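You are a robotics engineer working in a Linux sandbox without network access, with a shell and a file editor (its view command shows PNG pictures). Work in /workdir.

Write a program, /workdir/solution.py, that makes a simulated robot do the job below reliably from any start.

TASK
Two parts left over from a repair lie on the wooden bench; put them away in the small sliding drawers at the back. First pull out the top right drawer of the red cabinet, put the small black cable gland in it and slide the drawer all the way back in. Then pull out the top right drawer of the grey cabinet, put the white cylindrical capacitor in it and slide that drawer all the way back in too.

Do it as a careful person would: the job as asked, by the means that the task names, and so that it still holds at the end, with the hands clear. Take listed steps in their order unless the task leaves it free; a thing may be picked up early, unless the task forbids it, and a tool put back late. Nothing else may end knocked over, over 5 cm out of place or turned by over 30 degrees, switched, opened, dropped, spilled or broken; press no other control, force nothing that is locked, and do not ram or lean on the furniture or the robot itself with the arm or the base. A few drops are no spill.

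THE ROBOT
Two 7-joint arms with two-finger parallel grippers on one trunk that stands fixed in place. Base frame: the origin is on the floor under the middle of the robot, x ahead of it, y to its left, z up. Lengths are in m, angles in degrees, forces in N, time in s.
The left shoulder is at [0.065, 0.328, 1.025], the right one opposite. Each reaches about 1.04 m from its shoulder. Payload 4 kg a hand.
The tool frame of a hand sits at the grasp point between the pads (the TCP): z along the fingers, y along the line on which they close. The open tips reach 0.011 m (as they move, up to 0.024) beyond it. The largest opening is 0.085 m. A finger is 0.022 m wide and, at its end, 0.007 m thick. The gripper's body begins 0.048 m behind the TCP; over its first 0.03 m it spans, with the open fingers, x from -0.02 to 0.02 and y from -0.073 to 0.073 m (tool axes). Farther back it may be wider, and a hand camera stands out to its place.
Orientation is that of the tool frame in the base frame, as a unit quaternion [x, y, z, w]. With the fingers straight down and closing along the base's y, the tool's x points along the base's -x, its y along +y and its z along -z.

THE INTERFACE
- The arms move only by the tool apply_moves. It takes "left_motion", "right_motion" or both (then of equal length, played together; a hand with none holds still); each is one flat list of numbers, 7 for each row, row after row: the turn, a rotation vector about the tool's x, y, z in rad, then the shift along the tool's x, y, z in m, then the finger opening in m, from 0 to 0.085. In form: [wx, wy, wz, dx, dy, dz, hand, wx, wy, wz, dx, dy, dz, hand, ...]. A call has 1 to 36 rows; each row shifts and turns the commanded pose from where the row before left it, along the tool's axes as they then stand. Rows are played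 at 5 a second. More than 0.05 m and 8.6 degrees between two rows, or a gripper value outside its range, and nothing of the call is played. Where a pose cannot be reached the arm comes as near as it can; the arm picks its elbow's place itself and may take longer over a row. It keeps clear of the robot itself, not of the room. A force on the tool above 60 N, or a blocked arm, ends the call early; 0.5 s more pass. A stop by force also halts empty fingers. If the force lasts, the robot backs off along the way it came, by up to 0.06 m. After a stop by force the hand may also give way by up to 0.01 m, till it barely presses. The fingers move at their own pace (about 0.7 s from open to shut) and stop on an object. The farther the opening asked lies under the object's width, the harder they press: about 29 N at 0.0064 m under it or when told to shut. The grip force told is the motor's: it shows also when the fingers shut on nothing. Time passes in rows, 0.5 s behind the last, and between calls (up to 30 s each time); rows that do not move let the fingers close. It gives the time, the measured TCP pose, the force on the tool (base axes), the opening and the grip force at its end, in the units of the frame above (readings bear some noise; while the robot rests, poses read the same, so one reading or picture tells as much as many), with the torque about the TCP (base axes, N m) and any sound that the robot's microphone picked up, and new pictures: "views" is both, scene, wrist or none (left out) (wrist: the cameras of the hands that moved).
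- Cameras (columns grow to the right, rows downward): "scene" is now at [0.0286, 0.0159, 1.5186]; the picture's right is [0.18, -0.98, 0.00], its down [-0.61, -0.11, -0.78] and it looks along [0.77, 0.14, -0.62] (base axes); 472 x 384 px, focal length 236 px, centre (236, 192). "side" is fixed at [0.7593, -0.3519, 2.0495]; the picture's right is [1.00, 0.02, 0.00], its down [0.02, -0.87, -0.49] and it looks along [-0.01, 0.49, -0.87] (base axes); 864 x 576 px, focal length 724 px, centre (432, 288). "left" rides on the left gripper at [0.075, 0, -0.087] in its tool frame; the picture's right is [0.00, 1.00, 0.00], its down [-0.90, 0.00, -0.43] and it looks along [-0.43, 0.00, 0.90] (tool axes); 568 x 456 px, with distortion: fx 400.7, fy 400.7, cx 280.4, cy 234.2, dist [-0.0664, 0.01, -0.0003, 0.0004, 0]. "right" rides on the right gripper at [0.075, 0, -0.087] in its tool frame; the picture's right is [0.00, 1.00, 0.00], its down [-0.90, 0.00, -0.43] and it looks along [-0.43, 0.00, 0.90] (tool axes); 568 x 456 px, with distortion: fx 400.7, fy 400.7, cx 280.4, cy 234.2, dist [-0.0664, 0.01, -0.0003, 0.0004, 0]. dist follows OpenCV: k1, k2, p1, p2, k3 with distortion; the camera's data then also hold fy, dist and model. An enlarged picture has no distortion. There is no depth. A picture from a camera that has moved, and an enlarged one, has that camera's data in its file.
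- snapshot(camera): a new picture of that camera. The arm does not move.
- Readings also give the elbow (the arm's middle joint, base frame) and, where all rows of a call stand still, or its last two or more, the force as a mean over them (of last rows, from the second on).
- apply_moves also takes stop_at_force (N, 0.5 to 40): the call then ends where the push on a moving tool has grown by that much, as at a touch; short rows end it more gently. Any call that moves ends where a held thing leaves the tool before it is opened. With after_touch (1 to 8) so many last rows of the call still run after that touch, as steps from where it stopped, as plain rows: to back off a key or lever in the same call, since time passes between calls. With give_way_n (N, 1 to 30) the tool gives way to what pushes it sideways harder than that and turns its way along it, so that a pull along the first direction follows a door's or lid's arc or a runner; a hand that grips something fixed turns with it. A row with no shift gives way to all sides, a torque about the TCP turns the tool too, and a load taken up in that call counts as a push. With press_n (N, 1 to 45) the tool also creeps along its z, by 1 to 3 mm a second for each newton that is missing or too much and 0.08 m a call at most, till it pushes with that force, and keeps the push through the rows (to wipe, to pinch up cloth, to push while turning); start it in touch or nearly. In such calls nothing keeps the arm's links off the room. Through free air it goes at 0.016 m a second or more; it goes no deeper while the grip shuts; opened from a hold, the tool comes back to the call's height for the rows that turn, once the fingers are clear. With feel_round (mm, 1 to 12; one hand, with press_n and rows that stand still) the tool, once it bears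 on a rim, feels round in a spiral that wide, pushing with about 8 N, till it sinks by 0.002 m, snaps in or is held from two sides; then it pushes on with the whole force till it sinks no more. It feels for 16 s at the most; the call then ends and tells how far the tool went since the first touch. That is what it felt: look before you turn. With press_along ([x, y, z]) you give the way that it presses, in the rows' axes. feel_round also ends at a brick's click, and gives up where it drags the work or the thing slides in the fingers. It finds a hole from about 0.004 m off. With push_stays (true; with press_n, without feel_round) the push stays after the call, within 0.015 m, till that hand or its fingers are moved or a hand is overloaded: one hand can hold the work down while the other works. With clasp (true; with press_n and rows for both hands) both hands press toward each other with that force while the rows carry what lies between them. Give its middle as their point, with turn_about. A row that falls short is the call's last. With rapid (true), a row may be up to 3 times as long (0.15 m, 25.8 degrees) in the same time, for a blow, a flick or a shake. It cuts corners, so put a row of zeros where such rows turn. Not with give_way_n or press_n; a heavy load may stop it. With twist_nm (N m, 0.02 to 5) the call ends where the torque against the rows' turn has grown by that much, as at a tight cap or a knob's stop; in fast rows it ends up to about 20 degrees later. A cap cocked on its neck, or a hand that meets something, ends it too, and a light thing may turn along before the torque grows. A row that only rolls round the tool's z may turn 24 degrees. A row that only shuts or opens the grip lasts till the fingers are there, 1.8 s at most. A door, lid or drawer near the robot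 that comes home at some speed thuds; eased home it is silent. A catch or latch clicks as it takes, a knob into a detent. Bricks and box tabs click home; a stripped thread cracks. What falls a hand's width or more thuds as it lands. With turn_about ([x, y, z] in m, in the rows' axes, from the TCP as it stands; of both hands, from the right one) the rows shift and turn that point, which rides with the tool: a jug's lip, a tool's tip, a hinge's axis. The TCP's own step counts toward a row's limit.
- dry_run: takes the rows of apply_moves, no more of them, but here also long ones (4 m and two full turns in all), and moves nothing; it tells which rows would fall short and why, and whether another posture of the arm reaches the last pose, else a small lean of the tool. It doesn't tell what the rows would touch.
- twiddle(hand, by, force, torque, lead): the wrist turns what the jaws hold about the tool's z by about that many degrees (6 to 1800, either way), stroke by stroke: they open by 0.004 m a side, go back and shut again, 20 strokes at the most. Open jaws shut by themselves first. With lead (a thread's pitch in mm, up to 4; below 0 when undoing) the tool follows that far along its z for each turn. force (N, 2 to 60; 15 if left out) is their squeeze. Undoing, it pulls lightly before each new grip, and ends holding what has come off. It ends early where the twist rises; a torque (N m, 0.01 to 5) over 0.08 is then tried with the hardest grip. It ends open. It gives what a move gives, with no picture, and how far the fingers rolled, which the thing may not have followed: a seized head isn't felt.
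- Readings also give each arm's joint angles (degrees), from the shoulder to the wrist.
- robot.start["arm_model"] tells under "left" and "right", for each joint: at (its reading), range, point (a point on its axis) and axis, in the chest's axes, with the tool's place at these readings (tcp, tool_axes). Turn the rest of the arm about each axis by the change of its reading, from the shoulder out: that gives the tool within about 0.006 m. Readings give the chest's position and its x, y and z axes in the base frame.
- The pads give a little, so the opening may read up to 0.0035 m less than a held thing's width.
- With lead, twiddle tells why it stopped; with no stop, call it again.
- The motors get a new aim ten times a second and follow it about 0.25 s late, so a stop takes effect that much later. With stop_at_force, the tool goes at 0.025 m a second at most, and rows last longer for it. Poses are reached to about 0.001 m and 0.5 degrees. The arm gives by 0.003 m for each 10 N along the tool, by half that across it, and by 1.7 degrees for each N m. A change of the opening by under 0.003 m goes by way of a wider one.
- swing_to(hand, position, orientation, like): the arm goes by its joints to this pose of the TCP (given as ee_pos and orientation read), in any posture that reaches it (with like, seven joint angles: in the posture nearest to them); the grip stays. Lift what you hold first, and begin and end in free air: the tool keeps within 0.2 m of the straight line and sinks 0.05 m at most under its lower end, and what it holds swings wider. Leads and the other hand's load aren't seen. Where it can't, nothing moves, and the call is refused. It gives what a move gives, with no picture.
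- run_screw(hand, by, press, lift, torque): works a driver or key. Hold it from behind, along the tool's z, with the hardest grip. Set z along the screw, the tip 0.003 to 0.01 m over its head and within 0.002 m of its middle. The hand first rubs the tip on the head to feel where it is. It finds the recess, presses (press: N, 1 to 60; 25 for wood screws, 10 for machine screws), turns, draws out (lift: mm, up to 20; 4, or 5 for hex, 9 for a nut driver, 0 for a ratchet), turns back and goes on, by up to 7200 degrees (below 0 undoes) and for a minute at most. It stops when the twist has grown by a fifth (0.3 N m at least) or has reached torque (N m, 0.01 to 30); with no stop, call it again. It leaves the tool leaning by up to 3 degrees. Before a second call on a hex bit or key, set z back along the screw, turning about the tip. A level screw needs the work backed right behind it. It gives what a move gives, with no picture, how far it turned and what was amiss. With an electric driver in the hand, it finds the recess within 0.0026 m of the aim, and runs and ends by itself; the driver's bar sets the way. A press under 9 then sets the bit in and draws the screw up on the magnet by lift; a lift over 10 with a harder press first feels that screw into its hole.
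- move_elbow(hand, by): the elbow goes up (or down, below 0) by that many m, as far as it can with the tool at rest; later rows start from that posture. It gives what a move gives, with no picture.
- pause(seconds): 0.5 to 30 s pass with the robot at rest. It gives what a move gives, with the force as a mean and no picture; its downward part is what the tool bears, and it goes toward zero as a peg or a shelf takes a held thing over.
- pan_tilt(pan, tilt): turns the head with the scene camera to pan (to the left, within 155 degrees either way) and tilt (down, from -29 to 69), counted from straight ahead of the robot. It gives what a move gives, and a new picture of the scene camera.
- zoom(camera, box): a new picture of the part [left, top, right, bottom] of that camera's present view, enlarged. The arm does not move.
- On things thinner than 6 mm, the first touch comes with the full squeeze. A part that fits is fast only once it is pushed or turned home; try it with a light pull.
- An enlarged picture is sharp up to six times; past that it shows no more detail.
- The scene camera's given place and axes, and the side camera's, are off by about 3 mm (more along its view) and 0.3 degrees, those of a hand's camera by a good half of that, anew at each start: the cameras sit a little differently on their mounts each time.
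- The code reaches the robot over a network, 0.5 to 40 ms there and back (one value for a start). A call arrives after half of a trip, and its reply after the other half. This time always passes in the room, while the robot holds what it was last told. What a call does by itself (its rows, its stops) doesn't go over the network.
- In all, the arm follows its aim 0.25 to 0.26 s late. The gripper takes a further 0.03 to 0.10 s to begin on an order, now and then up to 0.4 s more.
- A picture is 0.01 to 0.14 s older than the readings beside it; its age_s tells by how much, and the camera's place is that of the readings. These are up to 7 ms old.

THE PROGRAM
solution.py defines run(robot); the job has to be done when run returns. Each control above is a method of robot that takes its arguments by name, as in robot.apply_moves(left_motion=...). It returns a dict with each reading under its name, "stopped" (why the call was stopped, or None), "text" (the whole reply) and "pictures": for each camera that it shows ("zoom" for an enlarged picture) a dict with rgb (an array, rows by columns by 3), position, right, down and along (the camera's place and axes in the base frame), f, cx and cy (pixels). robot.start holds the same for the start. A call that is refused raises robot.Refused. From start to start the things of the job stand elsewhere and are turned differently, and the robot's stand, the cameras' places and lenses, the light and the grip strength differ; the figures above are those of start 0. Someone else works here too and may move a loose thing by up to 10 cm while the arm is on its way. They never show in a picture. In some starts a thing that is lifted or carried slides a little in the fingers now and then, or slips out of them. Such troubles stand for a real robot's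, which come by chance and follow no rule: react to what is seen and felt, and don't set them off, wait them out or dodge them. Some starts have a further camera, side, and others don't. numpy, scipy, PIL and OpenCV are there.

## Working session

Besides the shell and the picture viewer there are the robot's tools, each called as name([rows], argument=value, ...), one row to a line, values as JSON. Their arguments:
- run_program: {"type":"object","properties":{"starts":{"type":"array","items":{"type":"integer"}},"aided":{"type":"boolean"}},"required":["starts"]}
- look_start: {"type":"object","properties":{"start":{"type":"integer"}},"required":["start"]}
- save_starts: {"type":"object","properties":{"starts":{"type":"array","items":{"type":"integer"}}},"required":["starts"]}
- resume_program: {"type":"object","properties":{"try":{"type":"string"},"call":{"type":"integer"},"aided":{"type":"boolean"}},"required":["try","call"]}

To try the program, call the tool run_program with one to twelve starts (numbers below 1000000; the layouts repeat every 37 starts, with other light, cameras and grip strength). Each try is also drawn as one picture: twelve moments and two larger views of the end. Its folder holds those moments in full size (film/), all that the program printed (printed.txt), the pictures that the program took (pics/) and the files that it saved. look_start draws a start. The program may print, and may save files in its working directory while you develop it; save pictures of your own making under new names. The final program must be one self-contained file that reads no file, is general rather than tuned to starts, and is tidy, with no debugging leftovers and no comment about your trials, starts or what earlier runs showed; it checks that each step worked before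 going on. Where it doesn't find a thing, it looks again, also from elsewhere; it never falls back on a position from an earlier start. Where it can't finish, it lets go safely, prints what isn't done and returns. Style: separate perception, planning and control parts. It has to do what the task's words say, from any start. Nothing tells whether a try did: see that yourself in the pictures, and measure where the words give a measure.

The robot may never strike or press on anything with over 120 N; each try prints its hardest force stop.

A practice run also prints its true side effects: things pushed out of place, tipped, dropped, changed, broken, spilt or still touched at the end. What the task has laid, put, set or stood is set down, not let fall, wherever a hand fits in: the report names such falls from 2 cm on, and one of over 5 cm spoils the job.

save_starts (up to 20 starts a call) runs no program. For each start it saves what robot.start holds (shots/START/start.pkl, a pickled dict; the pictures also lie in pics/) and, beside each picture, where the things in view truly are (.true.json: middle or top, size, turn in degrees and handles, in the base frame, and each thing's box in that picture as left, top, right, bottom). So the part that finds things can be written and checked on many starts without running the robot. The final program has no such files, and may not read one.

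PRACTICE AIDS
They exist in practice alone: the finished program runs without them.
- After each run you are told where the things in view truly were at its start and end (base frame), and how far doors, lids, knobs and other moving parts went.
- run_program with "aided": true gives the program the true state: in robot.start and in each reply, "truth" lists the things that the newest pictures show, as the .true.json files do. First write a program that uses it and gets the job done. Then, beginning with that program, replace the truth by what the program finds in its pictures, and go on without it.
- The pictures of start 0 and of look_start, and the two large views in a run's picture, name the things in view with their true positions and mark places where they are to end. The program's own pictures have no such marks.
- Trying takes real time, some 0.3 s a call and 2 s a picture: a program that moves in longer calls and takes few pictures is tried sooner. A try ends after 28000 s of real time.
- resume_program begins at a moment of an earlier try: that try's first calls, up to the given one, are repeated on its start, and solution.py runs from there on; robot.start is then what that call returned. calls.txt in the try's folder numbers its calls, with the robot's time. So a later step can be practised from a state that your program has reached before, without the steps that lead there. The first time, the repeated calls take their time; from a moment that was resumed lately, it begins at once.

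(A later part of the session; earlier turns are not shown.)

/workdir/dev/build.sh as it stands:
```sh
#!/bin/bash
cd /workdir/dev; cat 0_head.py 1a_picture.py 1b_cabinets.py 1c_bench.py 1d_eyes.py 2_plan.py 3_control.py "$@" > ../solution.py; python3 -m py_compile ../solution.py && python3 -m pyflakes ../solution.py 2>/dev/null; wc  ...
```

```bash
cd /workdir; sed -n 900,1280p solution.py
```

```text
        """The arm's least distance from anything but the part that it goes for, for each posture.

        A working hand is meant to touch: the bench if it goes for a part, else a drawer.
        With alone, the other arm is left out.
        """
        centres, radii = self.arms[side].balls(postures)
        to_furniture, to_bench = self.room.to_furniture(centres), centres[..., 2] - self.room.level
        to_bench[:, :3] = 1
        if working:
            (to_bench if part else to_furniture)[:, 8:] = 1
        to_mast = box_distance(centres - self.chest, (-0.10, -0.07, -1), (0.07, 0.07, 0.56))
        distance = np.min([self.room.to_things(centres, part), to_furniture, to_bench, to_mast], 0)
        to_upper_arm = np.linalg.norm(centres[:, 7:, None] - centres[:, None, :2], axis=-1).min(-1)
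        to_bases = [box_distance(centres[:, 7:] - arm.shoulder, -UP, 0 * UP) for arm in self.arms.values()]
        distance[:, 7:] = np.minimum(distance[:, 7:], np.min([to_upper_arm, *to_bases], 0) - 0.055)
        if not alone:
            other = SIDES[1 - SIDES.index(side)]
            their_centres, their_radii = self.arms[other].balls(self.postures[other])
            to_other = np.linalg.norm(centres[:, :, None] - their_centres[0], axis=-1) - their_radii
            distance = np.minimum(distance, to_other.min(-1))
        return (distance - radii).min(-1)

    def posture_for(self, side, poses, part=None):
        """The best posture at the first pose from which the hand can go on through the others.

        Returns its cost and the posture, or None.
        """
        arm = self.arms[side]
        stretches = [arm.stretch(*pose) for pose in poses]
        if max(stretches) > 0.982 or min(stretches) < 0.36:
            return None
        postures, swivel = np.stack([arm.solve(*pose) for pose in poses]), arm.BRANCHES[:, 0]
        slack = arm.slack(postures).min(0)
        sweep = np.ptp(postures, axis=0).max(-1)
        usable = (slack > 5) & (sweep < 90)
        if not usable.any():
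            return None
        postures, swivel, slack, sweep = postures[:, usable], swivel[usable], slack[usable], sweep[usable]
        clearance = np.min([self.clearance(side, at, part, working=i > 0, alone=True)
                            for i, at in enumerate(postures)], 0)
        cost = (3 * np.clip(1 - clearance / 0.06, 0, None) ** 2 + np.clip(1 - slack / 25, 0, 1)
                + 0.5 * (swivel / 60) ** 2 + (sweep / 90) ** 2
                + 0.5 * np.clip(1 - np.abs(postures[..., 5]).min(0) / 20, 0, 1)
                + np.linalg.norm(postures[0] - self.postures[side], axis=-1) / 300
                + 10 * max(max(stretches) - 0.93, 0) + 3 * max(0.5 - min(stretches), 0))
        cost[clearance < 0.004] = np.inf
        best = np.argmin(cost)
        return (cost[best], postures[0, best]) if np.isfinite(cost[best]) else None

    def parking(self, side, aside):
        """A pose beside the trunk, high and out of the head's view."""
        azimuth = aside if side == "left" else -aside
        position = self.arms[side].shoulder + 0.60 * heading(azimuth) + 0.25 * UP
        return position, tool_axes(azimuth, 45)

    def arm_balls(self):
        """Centres and radii of balls that cover both arms as they stand."""
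        balls = [(arm.shoulder, 0.075) for arm in self.arms.values()]
        for side, arm in self.arms.items():
            centres, radii = arm.balls(self.postures[side])
            balls += zip(centres[0], radii)
        return balls

    def reachable_places(self):
        """Places all over the bench that a hand may get to."""
        places = self.room.cells()[BENCH_X > -0.6][::3, ::3].reshape(-1, 3)
        reach = np.min([np.linalg.norm(places - arm.shoulder, axis=1) for arm in self.arms.values()], 0)
        return places[reach < 0.95]

    def lookouts(self, side):
        """Poses from which a hand's camera looks straight down on the bench."""
        row = self.room.front
        poses = [(row.place((-0.3, y, 0.42)), tool_axes(row.yaw, 25)) for y in (0.1, -0.25, 0.5)]
        return [pose for pose in poses if self.posture_for(side, [pose])]

    def viewpoints(self, point):
        """A hand and two poses from which its camera sees a point, at a slant and steeply; or None."""
        options = []
        for side, azimuth, steep in product(SIDES, range(-180, 180, 20), (35, 45, 55)):
            frames = [tool_axes(azimuth, tilt) for tilt in (steep, 45 + steep // 2)]
            poses = [(point - axes @ IN_FULL_VIEW, axes) for axes in frames]
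            sights = np.array([point + np.linspace(0.15, 1, 12)[:, None] * (axes @ (HAND_CAMERA - IN_FULL_VIEW))
                               for axes in frames])
            option = self.posture_for(side, poses) and self.posture_for(side, poses[::-1])
            if option:
                hidden = min(self.room.to_furniture(sights).min(), self.room.to_things(sights).min()) < 0.005
                options.append((option[0] + steep / 20 + 5 * hidden, side, poses[::-1]))
        return min(options, key=lambda option: option[0])[1:] if options else None

    def hand_for(self, drawer):
        """The hand that works this drawer best."""
        options = {side: self.posture_for(side, drawer_poses(drawer)) for side in SIDES}
        options = {side: option[0] + 10 * np.linalg.norm(drawer.origin - self.arms[side].shoulder)
                   for side, option in options.items() if option}
        if not options:
            raise Trouble("neither hand reaches the drawer")
        return min(options, key=options.get)

    @staticmethod
    def grasp_options(side, seen):
        """The plain grasps of a part, in groups that hold it alike."""
        groups = [range(-180, 180, 15)]
        if seen.stance == LYING:
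            groups = [[azimuth_of(seen.axis) + turn] for turn in (0, 180)]
        return [[grasp_at(side, seen, azimuth, tilt, hold) for azimuth in group]
                for group, tilt, hold in product(groups, PICK_TILTS, seen.holds)]

    def awkward_grasps(self, side, seen):
        """Costs and grasps for a part with little room round it. The closing fingers may turn a lying part."""
        holds = {LYING: [seen.part.middle], STANDING: [*seen.holds, 0.010], UPSIDE_DOWN: seen.holds}[seen.stance]
        for turn, tilt, hold, short in product(range(0, 360, 15), (15, 35, 55), holds, (0, 0.006)):
            grasp = grasp_at(side, seen, self.room.front.yaw + turn, tilt, hold, short)
            across = abs(grasp.held.axis[1])
            yield 1 + 4 * across - 2.5 * across ** 2 + holds.index(hold) + 150 * short, replace(grasp, slanted=True)

    def ranked(self, grasps, extra_cost):
        """The reachable ones of these grasps with their postures and costs."""
        for grasp in grasps:
            option = self.posture_for(grasp.side, grasp.poses(), grasp.held.part)
            if option:
                yield option[0] + extra_cost, replace(grasp, posture=option[1])

    def placing_costs(self, side, drawer):
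        """The cost of going into the drawer at each tilt that this hand can do it with."""
        costs = {}
        for tilt in PLACE_TILTS:
            option = self.posture_for(side, Release(tilt, np.array([-0.06, 0, 0.055]), 0).poses(drawer))
            if option:
                costs[tilt] = option[0]
        return costs

    @staticmethod
    def best_release(held, costs):
        """The cost and the way of releasing a held part that lets it fall least, or None."""
        releases = [release_for(held, tilt) for tilt in costs]
        options = [(0.5 * costs[r.tilt] + 60 * r.fall + 150 * max(r.fall - 0.018, 0), r)
                   for r in releases if r and r.fall < 0.04]
        return min(options, key=lambda option: option[0], default=None)

    def grasps_for_drawer(self, seen, drawer, preferred):
        """Costs and grasps with which the part can be put into the drawer, the best first."""
        options = []
        for side in SIDES:
            costs = self.placing_costs(side, drawer)
            for alike in self.grasp_options(side, seen):
                release = self.best_release(alike[0].held, costs)
                if release:
                    options += self.ranked(alike, release[0] + (side != preferred))
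        return sorted(options, key=lambda option: option[0])

    def ways_to_set_down(self, grasp, spots):
        """Costs and grasps that have the held part rest on one of these spots, the best first."""
        options = []
        for rank, spot in enumerate(spots):
            turned = [replace(grasp, azimuth=azimuth, slanted=False) for azimuth in range(-180, 180, 30)]
            moved = [replace(way, position=np.append((spot - way.axes @ way.held.centre)[:2], grasp.position[2]))
                     for way in turned]
            options += self.ranked(moved, rank)
        return sorted(options, key=lambda option: option[0])

    def handy_spots(self, drawer):
        """Free spots on the bench before a drawer, the freest first."""
        spots = drawer.place(grid_points((-0.25, -0.33), (-0.1, 0, 0.1, 0.2), [-TOP_DRAWER_FLOOR]).reshape(-1, 3))
        room = self.room.to_things(spots)
        return [spots[i] for i in np.argsort(-np.minimum(room, 0.2), kind="stable") if room[i] > 0.08]

    def grasps_for_moving(self, seen, spots):
        """Costs and grasps with which the part can be moved to one of these spots."""
        options = []
        for side in SIDES:
            for alike in self.grasp_options(side, seen):
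                options += self.ranked(alike, abs(alike[0].tilt - 15) / 30)
            for cost, grasp in self.awkward_grasps(side, seen):
                options += self.ranked([grasp], cost)
        options.sort(key=lambda option: option[0])
        return [option for option in options[:6] if self.ways_to_set_down(option[1], spots)]

    def path(self, side, goal, part=None):
        """Postures that lead from the arm's present one to goal on clear straight stretches."""
        arm, start = self.arms[side], self.postures[side]
        ends = self.clearance(side, np.array([start, goal]), part)

        def clear(corners, margin):
            steps = np.vstack([np.linspace(a, b, int(np.abs(b - a).max() / 3) + 2)
                               for a, b in zip(corners, corners[1:])])
            from_ends = np.abs(steps[:, None] - np.array([start, goal])).max(-1)
            needed = np.minimum(margin, (ends - 0.003 + 0.001 * from_ends).min(-1))
            return np.all(self.clearance(side, steps, part) >= needed)

        random = np.random.default_rng(0)
        routes = [[start, goal]]
        for shares, spread in product(((0.5,), (0.25,), (0.75,), (0.2, 0.8)), (10, 20, 35)):
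            for _ in range(40):
                vias = [start + share * (goal - start) + random.normal(0, spread, 7) for share in shares]
                if arm.slack(np.array(vias)).min() > 5:
                    routes.append([start, *vias, goal])
        routes.sort(key=lambda corners: np.linalg.norm(np.diff(corners, axis=0), axis=1).sum())
        for margin in (PATH_MARGIN, PATH_MARGIN / 2):
            for corners in routes:
                if clear(corners, margin):
                    return corners
        raise Trouble("no clear path for the %s arm" % side)


# ======================================================================================
# Control
# ======================================================================================

TOUCH_FORCE = 3.5
CLEAR_OPENING = 0.078       # the fingers are clear of a tab, and of the camera's view
TAB_OPENING = 0.064         # the fingers straddle the tab and bear on the drawer's front alone
PARKING_AZIMUTHS = (100, 122)


class Refusal(Trouble):
    """The robot turned a call down, and nothing moved."""


def keep_trying(times, step, *arguments):
    for tries_left in reversed(range(times)):
        try:
            return step(*arguments)
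        except Trouble as trouble:
            if not tries_left:
                raise
            print("Trying again: %s." % trouble)


class Body:
    """The robot's controls, with the latest readings and the poses the hands were last sent to."""

    def __init__(self, robot):
        self.robot = robot
        self.readings = dict(robot.start)
        self.aims = {side: self.pose(side) for side in SIDES}
        self.openings = {side: FULL_OPENING for side in SIDES}

    def call(self, control, **arguments):
        try:
            reply = getattr(self.robot, control)(**arguments)
        except self.robot.Refused as refusal:
            raise Refusal("%s was refused: %s" % (control, refusal)) from None
        self.readings.update({name: value for name, value in reply.items() if value is not None})
        return reply

    def pose(self, side):
        return (np.array(self.readings[side + "_ee_pos"], float),
                Rotation.from_quat(self.readings[side + "_orientation"]).as_matrix())

    def posture(self, side):
        return np.array(self.readings[side + "_joint angles"], float)

    def gap(self, side):
        return self.readings[side + "_finger_gap"]

    def look(self, camera):
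        return Picture(self.call("snapshot", camera=camera)["pictures"][camera])

    def zoom(self, camera, box):
        return Picture(self.call("zoom", camera=camera, box=box)["pictures"]["zoom"])

    def turn_head(self, pan, tilt):
        reply = self.call("pan_tilt", pan=float(np.clip(pan, -150, 150)), tilt=float(np.clip(tilt, -25, 68)))
        return Picture(reply["pictures"]["scene"])

    def play(self, side, rows, **options):
        """Plays rows of turns and shifts; returns why they were stopped, if they were."""
        motion = [float(value) for row in rows for value in (*row, self.openings[side])]
        return self.call("apply_moves", **{side + "_motion": motion}, **options)["stopped"]

    def grip(self, side, opening):
        self.openings[side] = float(np.clip(opening, 0, FULL_OPENING))
        self.play(side, np.zeros((5, 6)))
        return self.gap(side)

    def line(self, side, position, axes=None, step=0.02, guard=None):
        """Moves the TCP straight to a position. With guard, a push that great ends the move,
        and the answer tells whether it did."""
        start, start_axes = self.aims[side]
        axes = start_axes if axes is None else axes
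        shift, turn = position - start, Rotation.from_matrix(start_axes.T @ axes).as_rotvec()
        count = int(np.clip(np.ceil(max(np.linalg.norm(shift) / step, np.linalg.norm(turn) / 0.1)), 1, 34))
        frames = start_axes @ Rotation.from_rotvec(np.outer(np.arange(count) / count, turn)).as_matrix()
        rows = [np.r_[turn, shift @ frame] / count for frame in frames]
        if guard:
            stopped = self.play(side, rows, stop_at_force=guard)
        else:
            stopped = self.play(side, rows + [np.zeros(6)])
        reached = self.pose(side)[0]
        if not stopped and np.linalg.norm(reached - position) < 0.006:
            self.aims[side] = (np.array(position, float), axes)
            return False
        if guard and stopped and "as much as was asked" in stopped:
            share = np.clip((reached - start) @ shift / (shift @ shift), 0, 1)
            self.aims[side] = (start + share * shift, start_axes @ Rotation.from_rotvec(share * turn).as_matrix())
            return True
        self.aims[side] = self.pose(side)
        raise Trouble("the %s hand did not get there: %s" % (side, stopped or "it fell short"))

    def shift(self, side, by, **options):
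        return self.line(side, self.aims[side][0] + by, **options)

    def swing(self, side, position, axes, posture):
        reply = self.call("swing_to", hand=side, position=position.tolist(), like=posture.tolist(),
                          orientation=Rotation.from_matrix(axes).as_quat().tolist())
        if reply["stopped"]:
            self.aims[side] = self.pose(side)
            raise Trouble("the %s arm was stopped: %s" % (side, reply["stopped"]))
        self.aims[side] = (np.array(position, float), axes)


class Arms:
    """Takes the arms through the room on planned paths."""

    def __init__(self, body, planner):
        self.body, self.planner = body, planner
        self.parked = {}
        self.grasp = None           # of the part that a hand holds

    def update_planner(self):
        self.planner.postures = {side: self.body.posture(side) for side in SIDES}

    def take_hold(self, grasp):
        self.grasp = grasp
        self.planner.arms[grasp.side].carry(grasp.held)

    def ease_grip(self):
        """Opens the fingers a little; the hand then counts as empty."""
        side, self.grasp = self.grasp.side, None
        self.planner.arms[side].carry(None)
        self.body.grip(side, self.body.gap(side) + 0.008)

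    def check_hold(self):
        grasp = self.grasp
        if grasp and not grasp.fits(self.body.gap(grasp.side)):
            self.ease_grip()
            raise Trouble("the %s slipped out of the fingers" % grasp.held.part.name)

    def let_go(self):
        self.check_hold()
        self.ease_grip()

    def swing(self, side, start, end, pose=None):
        """Swings from one posture to another. A swing that is refused is made in halves."""
        pose = pose or [values[0] for values in self.planner.arms[side].chain(end[None])[2:]]
        try:
            self.body.swing(side, *pose, end)
        except Refusal:
            if np.abs(end - start).max() > 8:
                self.swing(side, start, (start + end) / 2)
                self.swing(side, (start + end) / 2, end, pose)
            elif self.body.line(side, *pose, step=0.01, guard=10):
                raise Trouble("something is in the way of the %s hand" % side) from None
        finally:
            self.check_hold()

    def travel(self, side, poses, part=None):
        """Takes the hand to the first of these poses, in a posture that suits them all."""
        self.update_planner()
        option = self.planner.posture_for(side, poses, part)
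        if option is None:
            raise Trouble("the %s hand cannot get to its place" % side)
        corners = self.planner.path(side, option[1], part)
        stops = np.vstack([corners[0]] + [np.linspace(a, b, int(np.abs(b - a).max() / 40) + 2)[1:]
                                          for a, b in zip(corners, corners[1:])])
        self.parked.pop(side, None)
        for start, end in zip(stops[:-2], stops[1:]):
            self.swing(side, start, end)
        self.swing(side, stops[-2], stops[-1], poses[0])
        self.update_planner()

    def park(self, sides=SIDES, aside=PARKING_AZIMUTHS[0]):
        for side in sides:
            if self.parked.get(side) != aside:
                self.travel(side, [self.planner.parking(side, aside)])
                self.parked[side] = aside

    def go(self, side, poses, part=None):
        """Travels with the other arm out of the way."""
        self.park([other for other in SIDES if other != side and other not in self.parked])
        self.travel(side, poses, part)
```

```bash
cd /workdir; sed -n 1280,1650p solution.py
```

```text
        self.travel(side, poses, part)


class Drawer:
    """The top right drawer of a cabinet, and the way a hand works it.

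    Its frame lies on the cabinet's front, in the middle of the drawer's floor.
    """

    IN_CABINET = np.array([0, -1.5 * COLUMN_PITCH, TOP_DRAWER_FLOOR])

    def __init__(self, colour, cabinet, arms, eyes):
        self.colour, self.arms, self.eyes = colour, arms, eyes
        self.body, self.room = arms.body, arms.planner.room
        self.frame = cabinet.moved(self.IN_CABINET)
        self.side = None
        self.empty = None           # a picture of it from the station, kept while it is right out

    @property
    def is_open(self):
        return self.colour in self.room.open_drawers

    @property
    def is_right_out(self):
        return self.empty is not None

    def at_tab(self, distance, opening):
        """The TCP's place when the fingers' foremost corners are this far before the shut drawer."""
        tilt = np.radians(TAB_TILT)
        ahead = tip_reach(opening) * np.sin(tilt) + FINGER_HALF_WIDTH * np.cos(tilt)
        return self.frame.place((FRONT_RECESS - ahead - distance, 0, TAB_HEIGHT - 0.001))

    def fingers_out(self, opening):
        """How far the fingers are from where they bear on the shut drawer."""
        return (self.at_tab(0, opening) - self.body.pose(self.side)[0]) @ self.frame.axes[0]

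    def go_to_station(self):
        poses = drawer_poses(self.frame)
        position, axes = self.body.aims[self.side]
        turn = np.degrees(Rotation.from_matrix(axes.T @ poses[0][1]).magnitude())
        if np.linalg.norm(position - poses[0][0]) < 0.16 and turn < 35 and self.frame.local(position)[2] > 0:
            self.body.line(self.side, *poses[0])
        else:
            self.arms.go(self.side, poses)

    def withdraw(self):
        """Lets go of the tab and takes the hand back to the station."""
        self.body.grip(self.side, CLEAR_OPENING)
        self.body.shift(self.side, -0.03 * self.frame.axes[0], step=0.008)
        self.go_to_station()

    def pinch_tab(self):
        if abs(self.body.grip(self.side, TAB_WIDTH - 0.012) - TAB_WIDTH) > 0.004:
            raise Trouble("the fingers missed the tab of the %s cabinet's drawer" % self.colour)

    def feel_for_tab(self):
        """Corrects the frame by touch: across by pinching the tab, and in depth on the drawer's front."""
        body, side = self.body, self.side
        inward, across, _ = self.frame.axes
        body.line(side, self.at_tab(0.045, TAB_WIDTH), tool_axes(self.frame.yaw, TAB_TILT))
        if body.line(side, self.at_tab(0.007, TAB_WIDTH), step=0.005, guard=TOUCH_FORCE):
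            body.shift(side, -0.007 * inward)
        self.pinch_tab()
        for _ in range(2):
            body.shift(side, across * ((body.pose(side)[0] - body.aims[side][0]) @ across))
        self.frame = self.frame.moved((0, self.frame.local(body.pose(side)[0])[1], 0))
        body.grip(side, TAB_OPENING)
        if not body.line(side, self.at_tab(-0.012, TAB_OPENING), step=0.002, guard=TOUCH_FORCE):
            raise Trouble("the front of the %s cabinet's drawer is not where it was seen" % self.colour)
        self.frame = self.frame.moved((-self.fingers_out(TAB_OPENING), 0, 0))

    def pull(self):
        """Pulls the drawer out to its stop, from where the fingers bear on its front."""
        body, side = self.body, self.side
        body.line(side, self.at_tab(self.fingers_out(TAB_OPENING) + 0.003, TAB_WIDTH))
        self.pinch_tab()
        self.room.open_drawers[self.colour] = self.frame
        body.line(side, self.at_tab(DRAWER_TRAVEL - 0.009, TAB_WIDTH), step=0.005, guard=25)
        body.line(side, self.at_tab(DRAWER_TRAVEL + 0.009, TAB_WIDTH), step=0.002, guard=6)
        if abs(body.gap(side) - TAB_WIDTH) > 0.004 or self.fingers_out(TAB_WIDTH) < DRAWER_TRAVEL - 0.004:
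            raise Trouble("the %s cabinet's drawer did not come right out" % self.colour)

    def open(self):
        if self.is_open:
            self.shut()
        self.arms.update_planner()
        self.side = self.side or self.arms.planner.hand_for(self.frame)
        self.go_to_station()
        self.body.grip(self.side, CLEAR_OPENING)
        cabinet = self.eyes.check_cabinet(self.side, self.frame.moved(-self.IN_CABINET))
        self.frame = cabinet.moved(self.IN_CABINET)
        try:
            self.feel_for_tab()
            self.pull()
        finally:
            self.withdraw()
        self.empty = self.body.look(self.side)

    def shows(self, part):
        """Whether the part is seen in the open drawer."""
        self.go_to_station()
        self.body.grip(self.side, CLEAR_OPENING)
        area = new_area_in_drawer(self.empty, self.body.look(self.side), self.frame)
        return area > 0.9 * part.radius * part.length

    def shut(self):
        """Eases the drawer home. Where it sticks, it is pulled out again."""
        body, side = self.body, self.side
        self.go_to_station()
        self.empty = None
        body.grip(side, TAB_OPENING + 0.004)
        try:
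            body.line(side, self.at_tab(DRAWER_TRAVEL + 0.035, TAB_OPENING))
            body.line(side, self.at_tab(0.012, TAB_OPENING), step=0.005, guard=10)
            body.grip(side, TAB_OPENING)
            body.line(side, self.at_tab(-0.008, TAB_OPENING), step=0.002, guard=5)
            left_open = self.fingers_out(TAB_OPENING)
            if left_open > 0.0025:
                self.pull()
                raise Trouble("the %s cabinet's drawer stuck %.0f mm from shut" % (self.colour, 1000 * left_open))
            if left_open < -0.004:
                raise Trouble("the fingers missed the %s cabinet's drawer" % self.colour)
            del self.room.open_drawers[self.colour]
        finally:
            self.withdraw()


class Job:
    def __init__(self, robot):
        self.body = Body(robot)
        self.room = Room(level=min(self.body.pose(side)[0][2] for side in SIDES) + 0.02)
        self.planner = Planner(robot.start, self.room)
        self.arms = Arms(self.body, self.planner)
        self.eyes = Eyes(self.body)
        self.first_view = Picture(robot.start["pictures"]["scene"]), self.planner.arm_balls()
        self.parkings = cycle(PARKING_AZIMUTHS)
        self.on_bench = [GLAND, CAPACITOR]

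    # ---- looking about

    def find_drawers(self):
        self.arms.park(aside=next(self.parkings))
        red = self.eyes.find_red_cabinet()
        cabinets = {"red": red, "grey": self.eyes.find_grey_cabinet(red)}
        self.room.row = red
        self.room.set_front(red)
        with suppress(Trouble):
            self.map_bench(*self.first_view)
        return {colour: Drawer(colour, cabinet, self.arms, self.eyes) for colour, cabinet in cabinets.items()}

    def map_bench(self, picture, arm_balls):
        bounds = BenchView(picture, self.room.row).heights(arm_balls, self.room.part_balls())
        self.room.narrow_down(*bounds, [arm.shoulder for arm in self.planner.arms.values()])

    def face_bench(self):
        """The head's view of the bench, with the places of the arms in it."""
        self.arms.update_planner()
        return self.eyes.face(self.room.row.place((-0.3, 0.05, 0))), self.planner.arm_balls()

    def survey(self, aside=PARKING_AZIMUTHS[0]):
        """Maps the bench with the arms out of the view. Returns each part's sightings, the best first."""
        self.arms.park(aside=aside)
        wide, arm_balls = self.face_bench()
        views = list(self.eyes.scan_bench(wide, self.room.row, self.planner.reachable_places()))
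        sightings = {part: best_first([seen for view in views for seen in find_part([view], part)], STANDING)
                     for part in self.on_bench}
        self.room.parts = {part: found[0] for part, found in sightings.items() if found}
        self.map_bench(wide, arm_balls)
        return sightings

    def look_from(self, side, poses):
        """What a hand's camera sees of the bench from these poses."""
        self.arms.go(side, poses)
        self.body.grip(side, FULL_OPENING)
        views = []
        for pose in poses:
            self.body.line(side, *pose)
            views.append(self.eyes.from_hand(side, self.room.front))
        return views

    def follow_up(self, part, leads):
        """Takes a close look at the best of these leads. Tells whether one of them is the part."""
        self.room.parts.pop(part, None)
        for lead in distinct(leads)[:3]:
            self.arms.update_planner()
            viewpoints = self.planner.viewpoints(lead.centre)
            found = best_first(find_part(self.look_from(*viewpoints), part, lead)) if viewpoints else []
            if found:
                self.room.parts[part] = found[0]
                return True
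        return False

    def search_for(self, part, drawer):
        """Looks for a part with the head; then again with the drawer shut, and from above with each hand."""
        if self.follow_up(part, self.survey()[part]):
            return
        if drawer.is_open:
            drawer.shut()
        if self.follow_up(part, self.survey(PARKING_AZIMUTHS[1])[part]):
            return
        for side in SIDES:
            for pose in self.planner.lookouts(side):
                if self.follow_up(part, best_first(find_part(self.look_from(side, [pose]), part))):
                    return
        raise Trouble("the %s is nowhere in sight" % part.name)

    # ---- handling a part

    def hover_over(self, part, grasps_for):
        """Brings a hand over the part and looks again. Returns the grasp for what it sees."""
        for _ in range(4):
            self.arms.update_planner()
            expected = self.room.parts[part]
            options = grasps_for(expected)
            if not options:
                raise Trouble("no hand can get at the %s" % part.name)
            grasp = options[0][1]
            self.arms.go(grasp.side, grasp.poses(), part)
            self.body.grip(grasp.side, CLEAR_OPENING)
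            found = find_part([self.eyes.from_hand(grasp.side, self.room.front)], part, expected)
            if not found:
                raise Trouble("the %s is no longer where it was seen" % part.name)
            self.room.parts[part] = best_first(found, expected.stance)[0]
            grasp = adjusted(grasp, expected, self.room.parts[part])
            if grasp:
                return grasp
        raise Trouble("the %s does not stay where it is seen" % part.name)

    def pick(self, part, grasps_for):
        try:
            grasp = self.hover_over(part, grasps_for)
        finally:
            del self.room.parts[part]
        body, side, (hover, spot) = self.body, grasp.side, (position for position, _ in grasp.poses())
        try:
            body.grip(side, grasp.opening)
            body.line(side, grasp.short_by(0.06), grasp.axes, step=0.01)
            if body.line(side, spot, step=0.005, guard=TOUCH_FORCE):
                body.shift(side, grasp.short_by(0.003) - spot)
            if np.linalg.norm(body.aims[side][0] - spot) > 0.009:
                raise Trouble("something is in the way of the fingers beside the %s" % part.name)
            if not grasp.fits(body.grip(side, 0)):
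                body.grip(side, grasp.opening)
                raise Trouble("the fingers missed the %s" % part.name)
            self.arms.take_hold(replace(grasp, position=body.aims[side][0]))
        finally:
            body.line(side, hover, step=0.01)
        self.arms.check_hold()

    def set_down(self, spots):
        """Sets the held part down on the first of these spots on the bench that suits the arm."""
        self.arms.update_planner()
        ways = self.planner.ways_to_set_down(self.arms.grasp, spots)
        if not ways:
            raise Trouble("there is no place to set the part down")
        way = ways[0][1]
        hover, spot = (position for position, _ in way.poses())
        self.arms.go(way.side, way.poses(), way.held.part)
        try:
            if not self.body.line(way.side, spot + 0.012 * UP, step=0.005, guard=TOUCH_FORCE):
                self.body.line(way.side, spot - 0.01 * UP, step=0.002, guard=TOUCH_FORCE)
            self.arms.let_go()
            self.room.parts[way.held.part] = way.part_in_room
            self.body.grip(way.side, way.opening)
        finally:
            self.body.line(way.side, hover, step=0.01)

    def put_in(self, drawer):
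        """Lowers the held part into the open drawer till it or the hand touches, and lets go."""
        body, grasp = self.body, self.arms.grasp
        side = grasp.side
        self.arms.update_planner()
        option = self.planner.best_release(grasp.held, self.planner.placing_costs(side, drawer.frame))
        if option is None:
            raise Trouble("the %s is held badly for the drawer" % grasp.held.part.name)
        poses = option[1].poses(drawer.frame)
        above, spot = (position for position, _ in poses)
        self.arms.go(side, poses)
        try:
            if not body.line(side, spot + 0.015 * UP, step=0.005, guard=TOUCH_FORCE):
                body.line(side, spot - 0.014 * UP, step=0.002, guard=TOUCH_FORCE)
            if body.aims[side][0][2] > spot[2] + 0.022:
                raise Trouble("something is in the way of the hand over the drawer")
            body.shift(side, np.clip(spot[2] - body.aims[side][0][2], 0.002, 0.005) * UP)
            self.arms.let_go()
        finally:
            body.line(side, above, step=0.008)

    def put_back(self):
        """Sets down what a hand still holds, near where it was taken up."""
        with suppress(Trouble):
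            self.arms.check_hold()
        grasp = self.arms.grasp
        if grasp:
            self.set_down([grasp.part_in_room.centre])

    def fetch(self, part, drawer):
        """Moves a part that is hard to get at to a free spot. If the drawer is in the way, it is shut meanwhile."""
        spots = self.planner.handy_spots(drawer.frame)
        grasps_for = partial(self.planner.grasps_for_moving, spots=spots)
        if drawer.is_open and not grasps_for(self.room.parts[part]):
            drawer.shut()
        self.pick(part, grasps_for)
        self.set_down(spots)
        if not drawer.is_right_out:
            drawer.open()

    def load(self, part, drawer):
        """Gets the part into the drawer, from wherever it is now."""
        self.put_back()
        if part not in self.room.parts:
            if drawer.is_right_out and drawer.shows(part):
                return
            self.search_for(part, drawer)
        grasps_for = partial(self.planner.grasps_for_drawer, drawer=drawer.frame, preferred=drawer.side)
        if not (drawer.is_right_out and grasps_for(self.room.parts[part])):
            self.fetch(part, drawer)
        self.pick(part, grasps_for)
        self.put_in(drawer)
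        if not drawer.shows(part):
            raise Trouble("the %s is not seen in the drawer" % part.name)

    # ---- the whole job

    def put_away(self, part, drawer):
        sightings = keep_trying(2, self.survey)[part]
        if sightings and sightings[0].stance != STANDING:
            self.follow_up(part, sightings)
        try:
            keep_trying(3, drawer.open)
            self.room.set_front(drawer.frame.moved(-TOP_DRAWER_FLOOR * UP))
            with suppress(Trouble):
                self.map_bench(*self.face_bench())
            keep_trying(7, self.load, part, drawer)
            self.on_bench.remove(part)
        finally:
            keep_trying(2, self.put_back)
            if drawer.is_open:
                keep_trying(3, drawer.shut)

    def carry_out(self):
        """Does the job. Returns what is not done."""
        tasks = {GLAND: "red", CAPACITOR: "grey"}
        not_done = []
        try:
            for side in SIDES:
                self.body.shift(side, 0.09 * UP, step=0.01)
            drawers = keep_trying(3, self.find_drawers)
        except Trouble as trouble:
            return ["nothing is put away: %s" % trouble]
        for part, colour in tasks.items():
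            try:
                self.put_away(part, drawers[colour])
            except Trouble as trouble:
                not_done.append("putting the %s away in the %s cabinet: %s" % (part.name, colour, trouble))
        with suppress(Trouble):
            self.arms.park()
        return not_done


def run(robot):
    not_done = Job(robot).carry_out()
    for what in not_done:
        print("Not done: %s." % what)
    if not not_done:
        print("Both parts are put away, and both drawers are shut.")
```

```bash
cd /workdir; printf '\n\n' >> dev/1d_eyes.py; dev/build.sh; grep -n -B4 "^# Planning" solution.py; grep -n -B4 "^# Control" solution.py; grep -n -B4 "^# Perception" solution.py; grep -nE "open\(|truth|trace|pickle|import os" solution.py; cp solution.py data/final_a.py
```

```text
1647 ../solution.py
627-        return BenchView(self.body.look(side), row)
628-
629-
630-# ======================================================================================
631:# Planning
1103-        raise Trouble("no clear path for the %s arm" % side)
1104-
1105-
1106-# ======================================================================================
1107:# Control
179-        return np.vstack([self.along(d) + r * ring for piece in self.part.pieces for d, r in piece])
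180-
181-
182-# ======================================================================================
183:# Perception
1301:    def is_open(self):
1364:    def open(self):
1587:            drawer.open()
```

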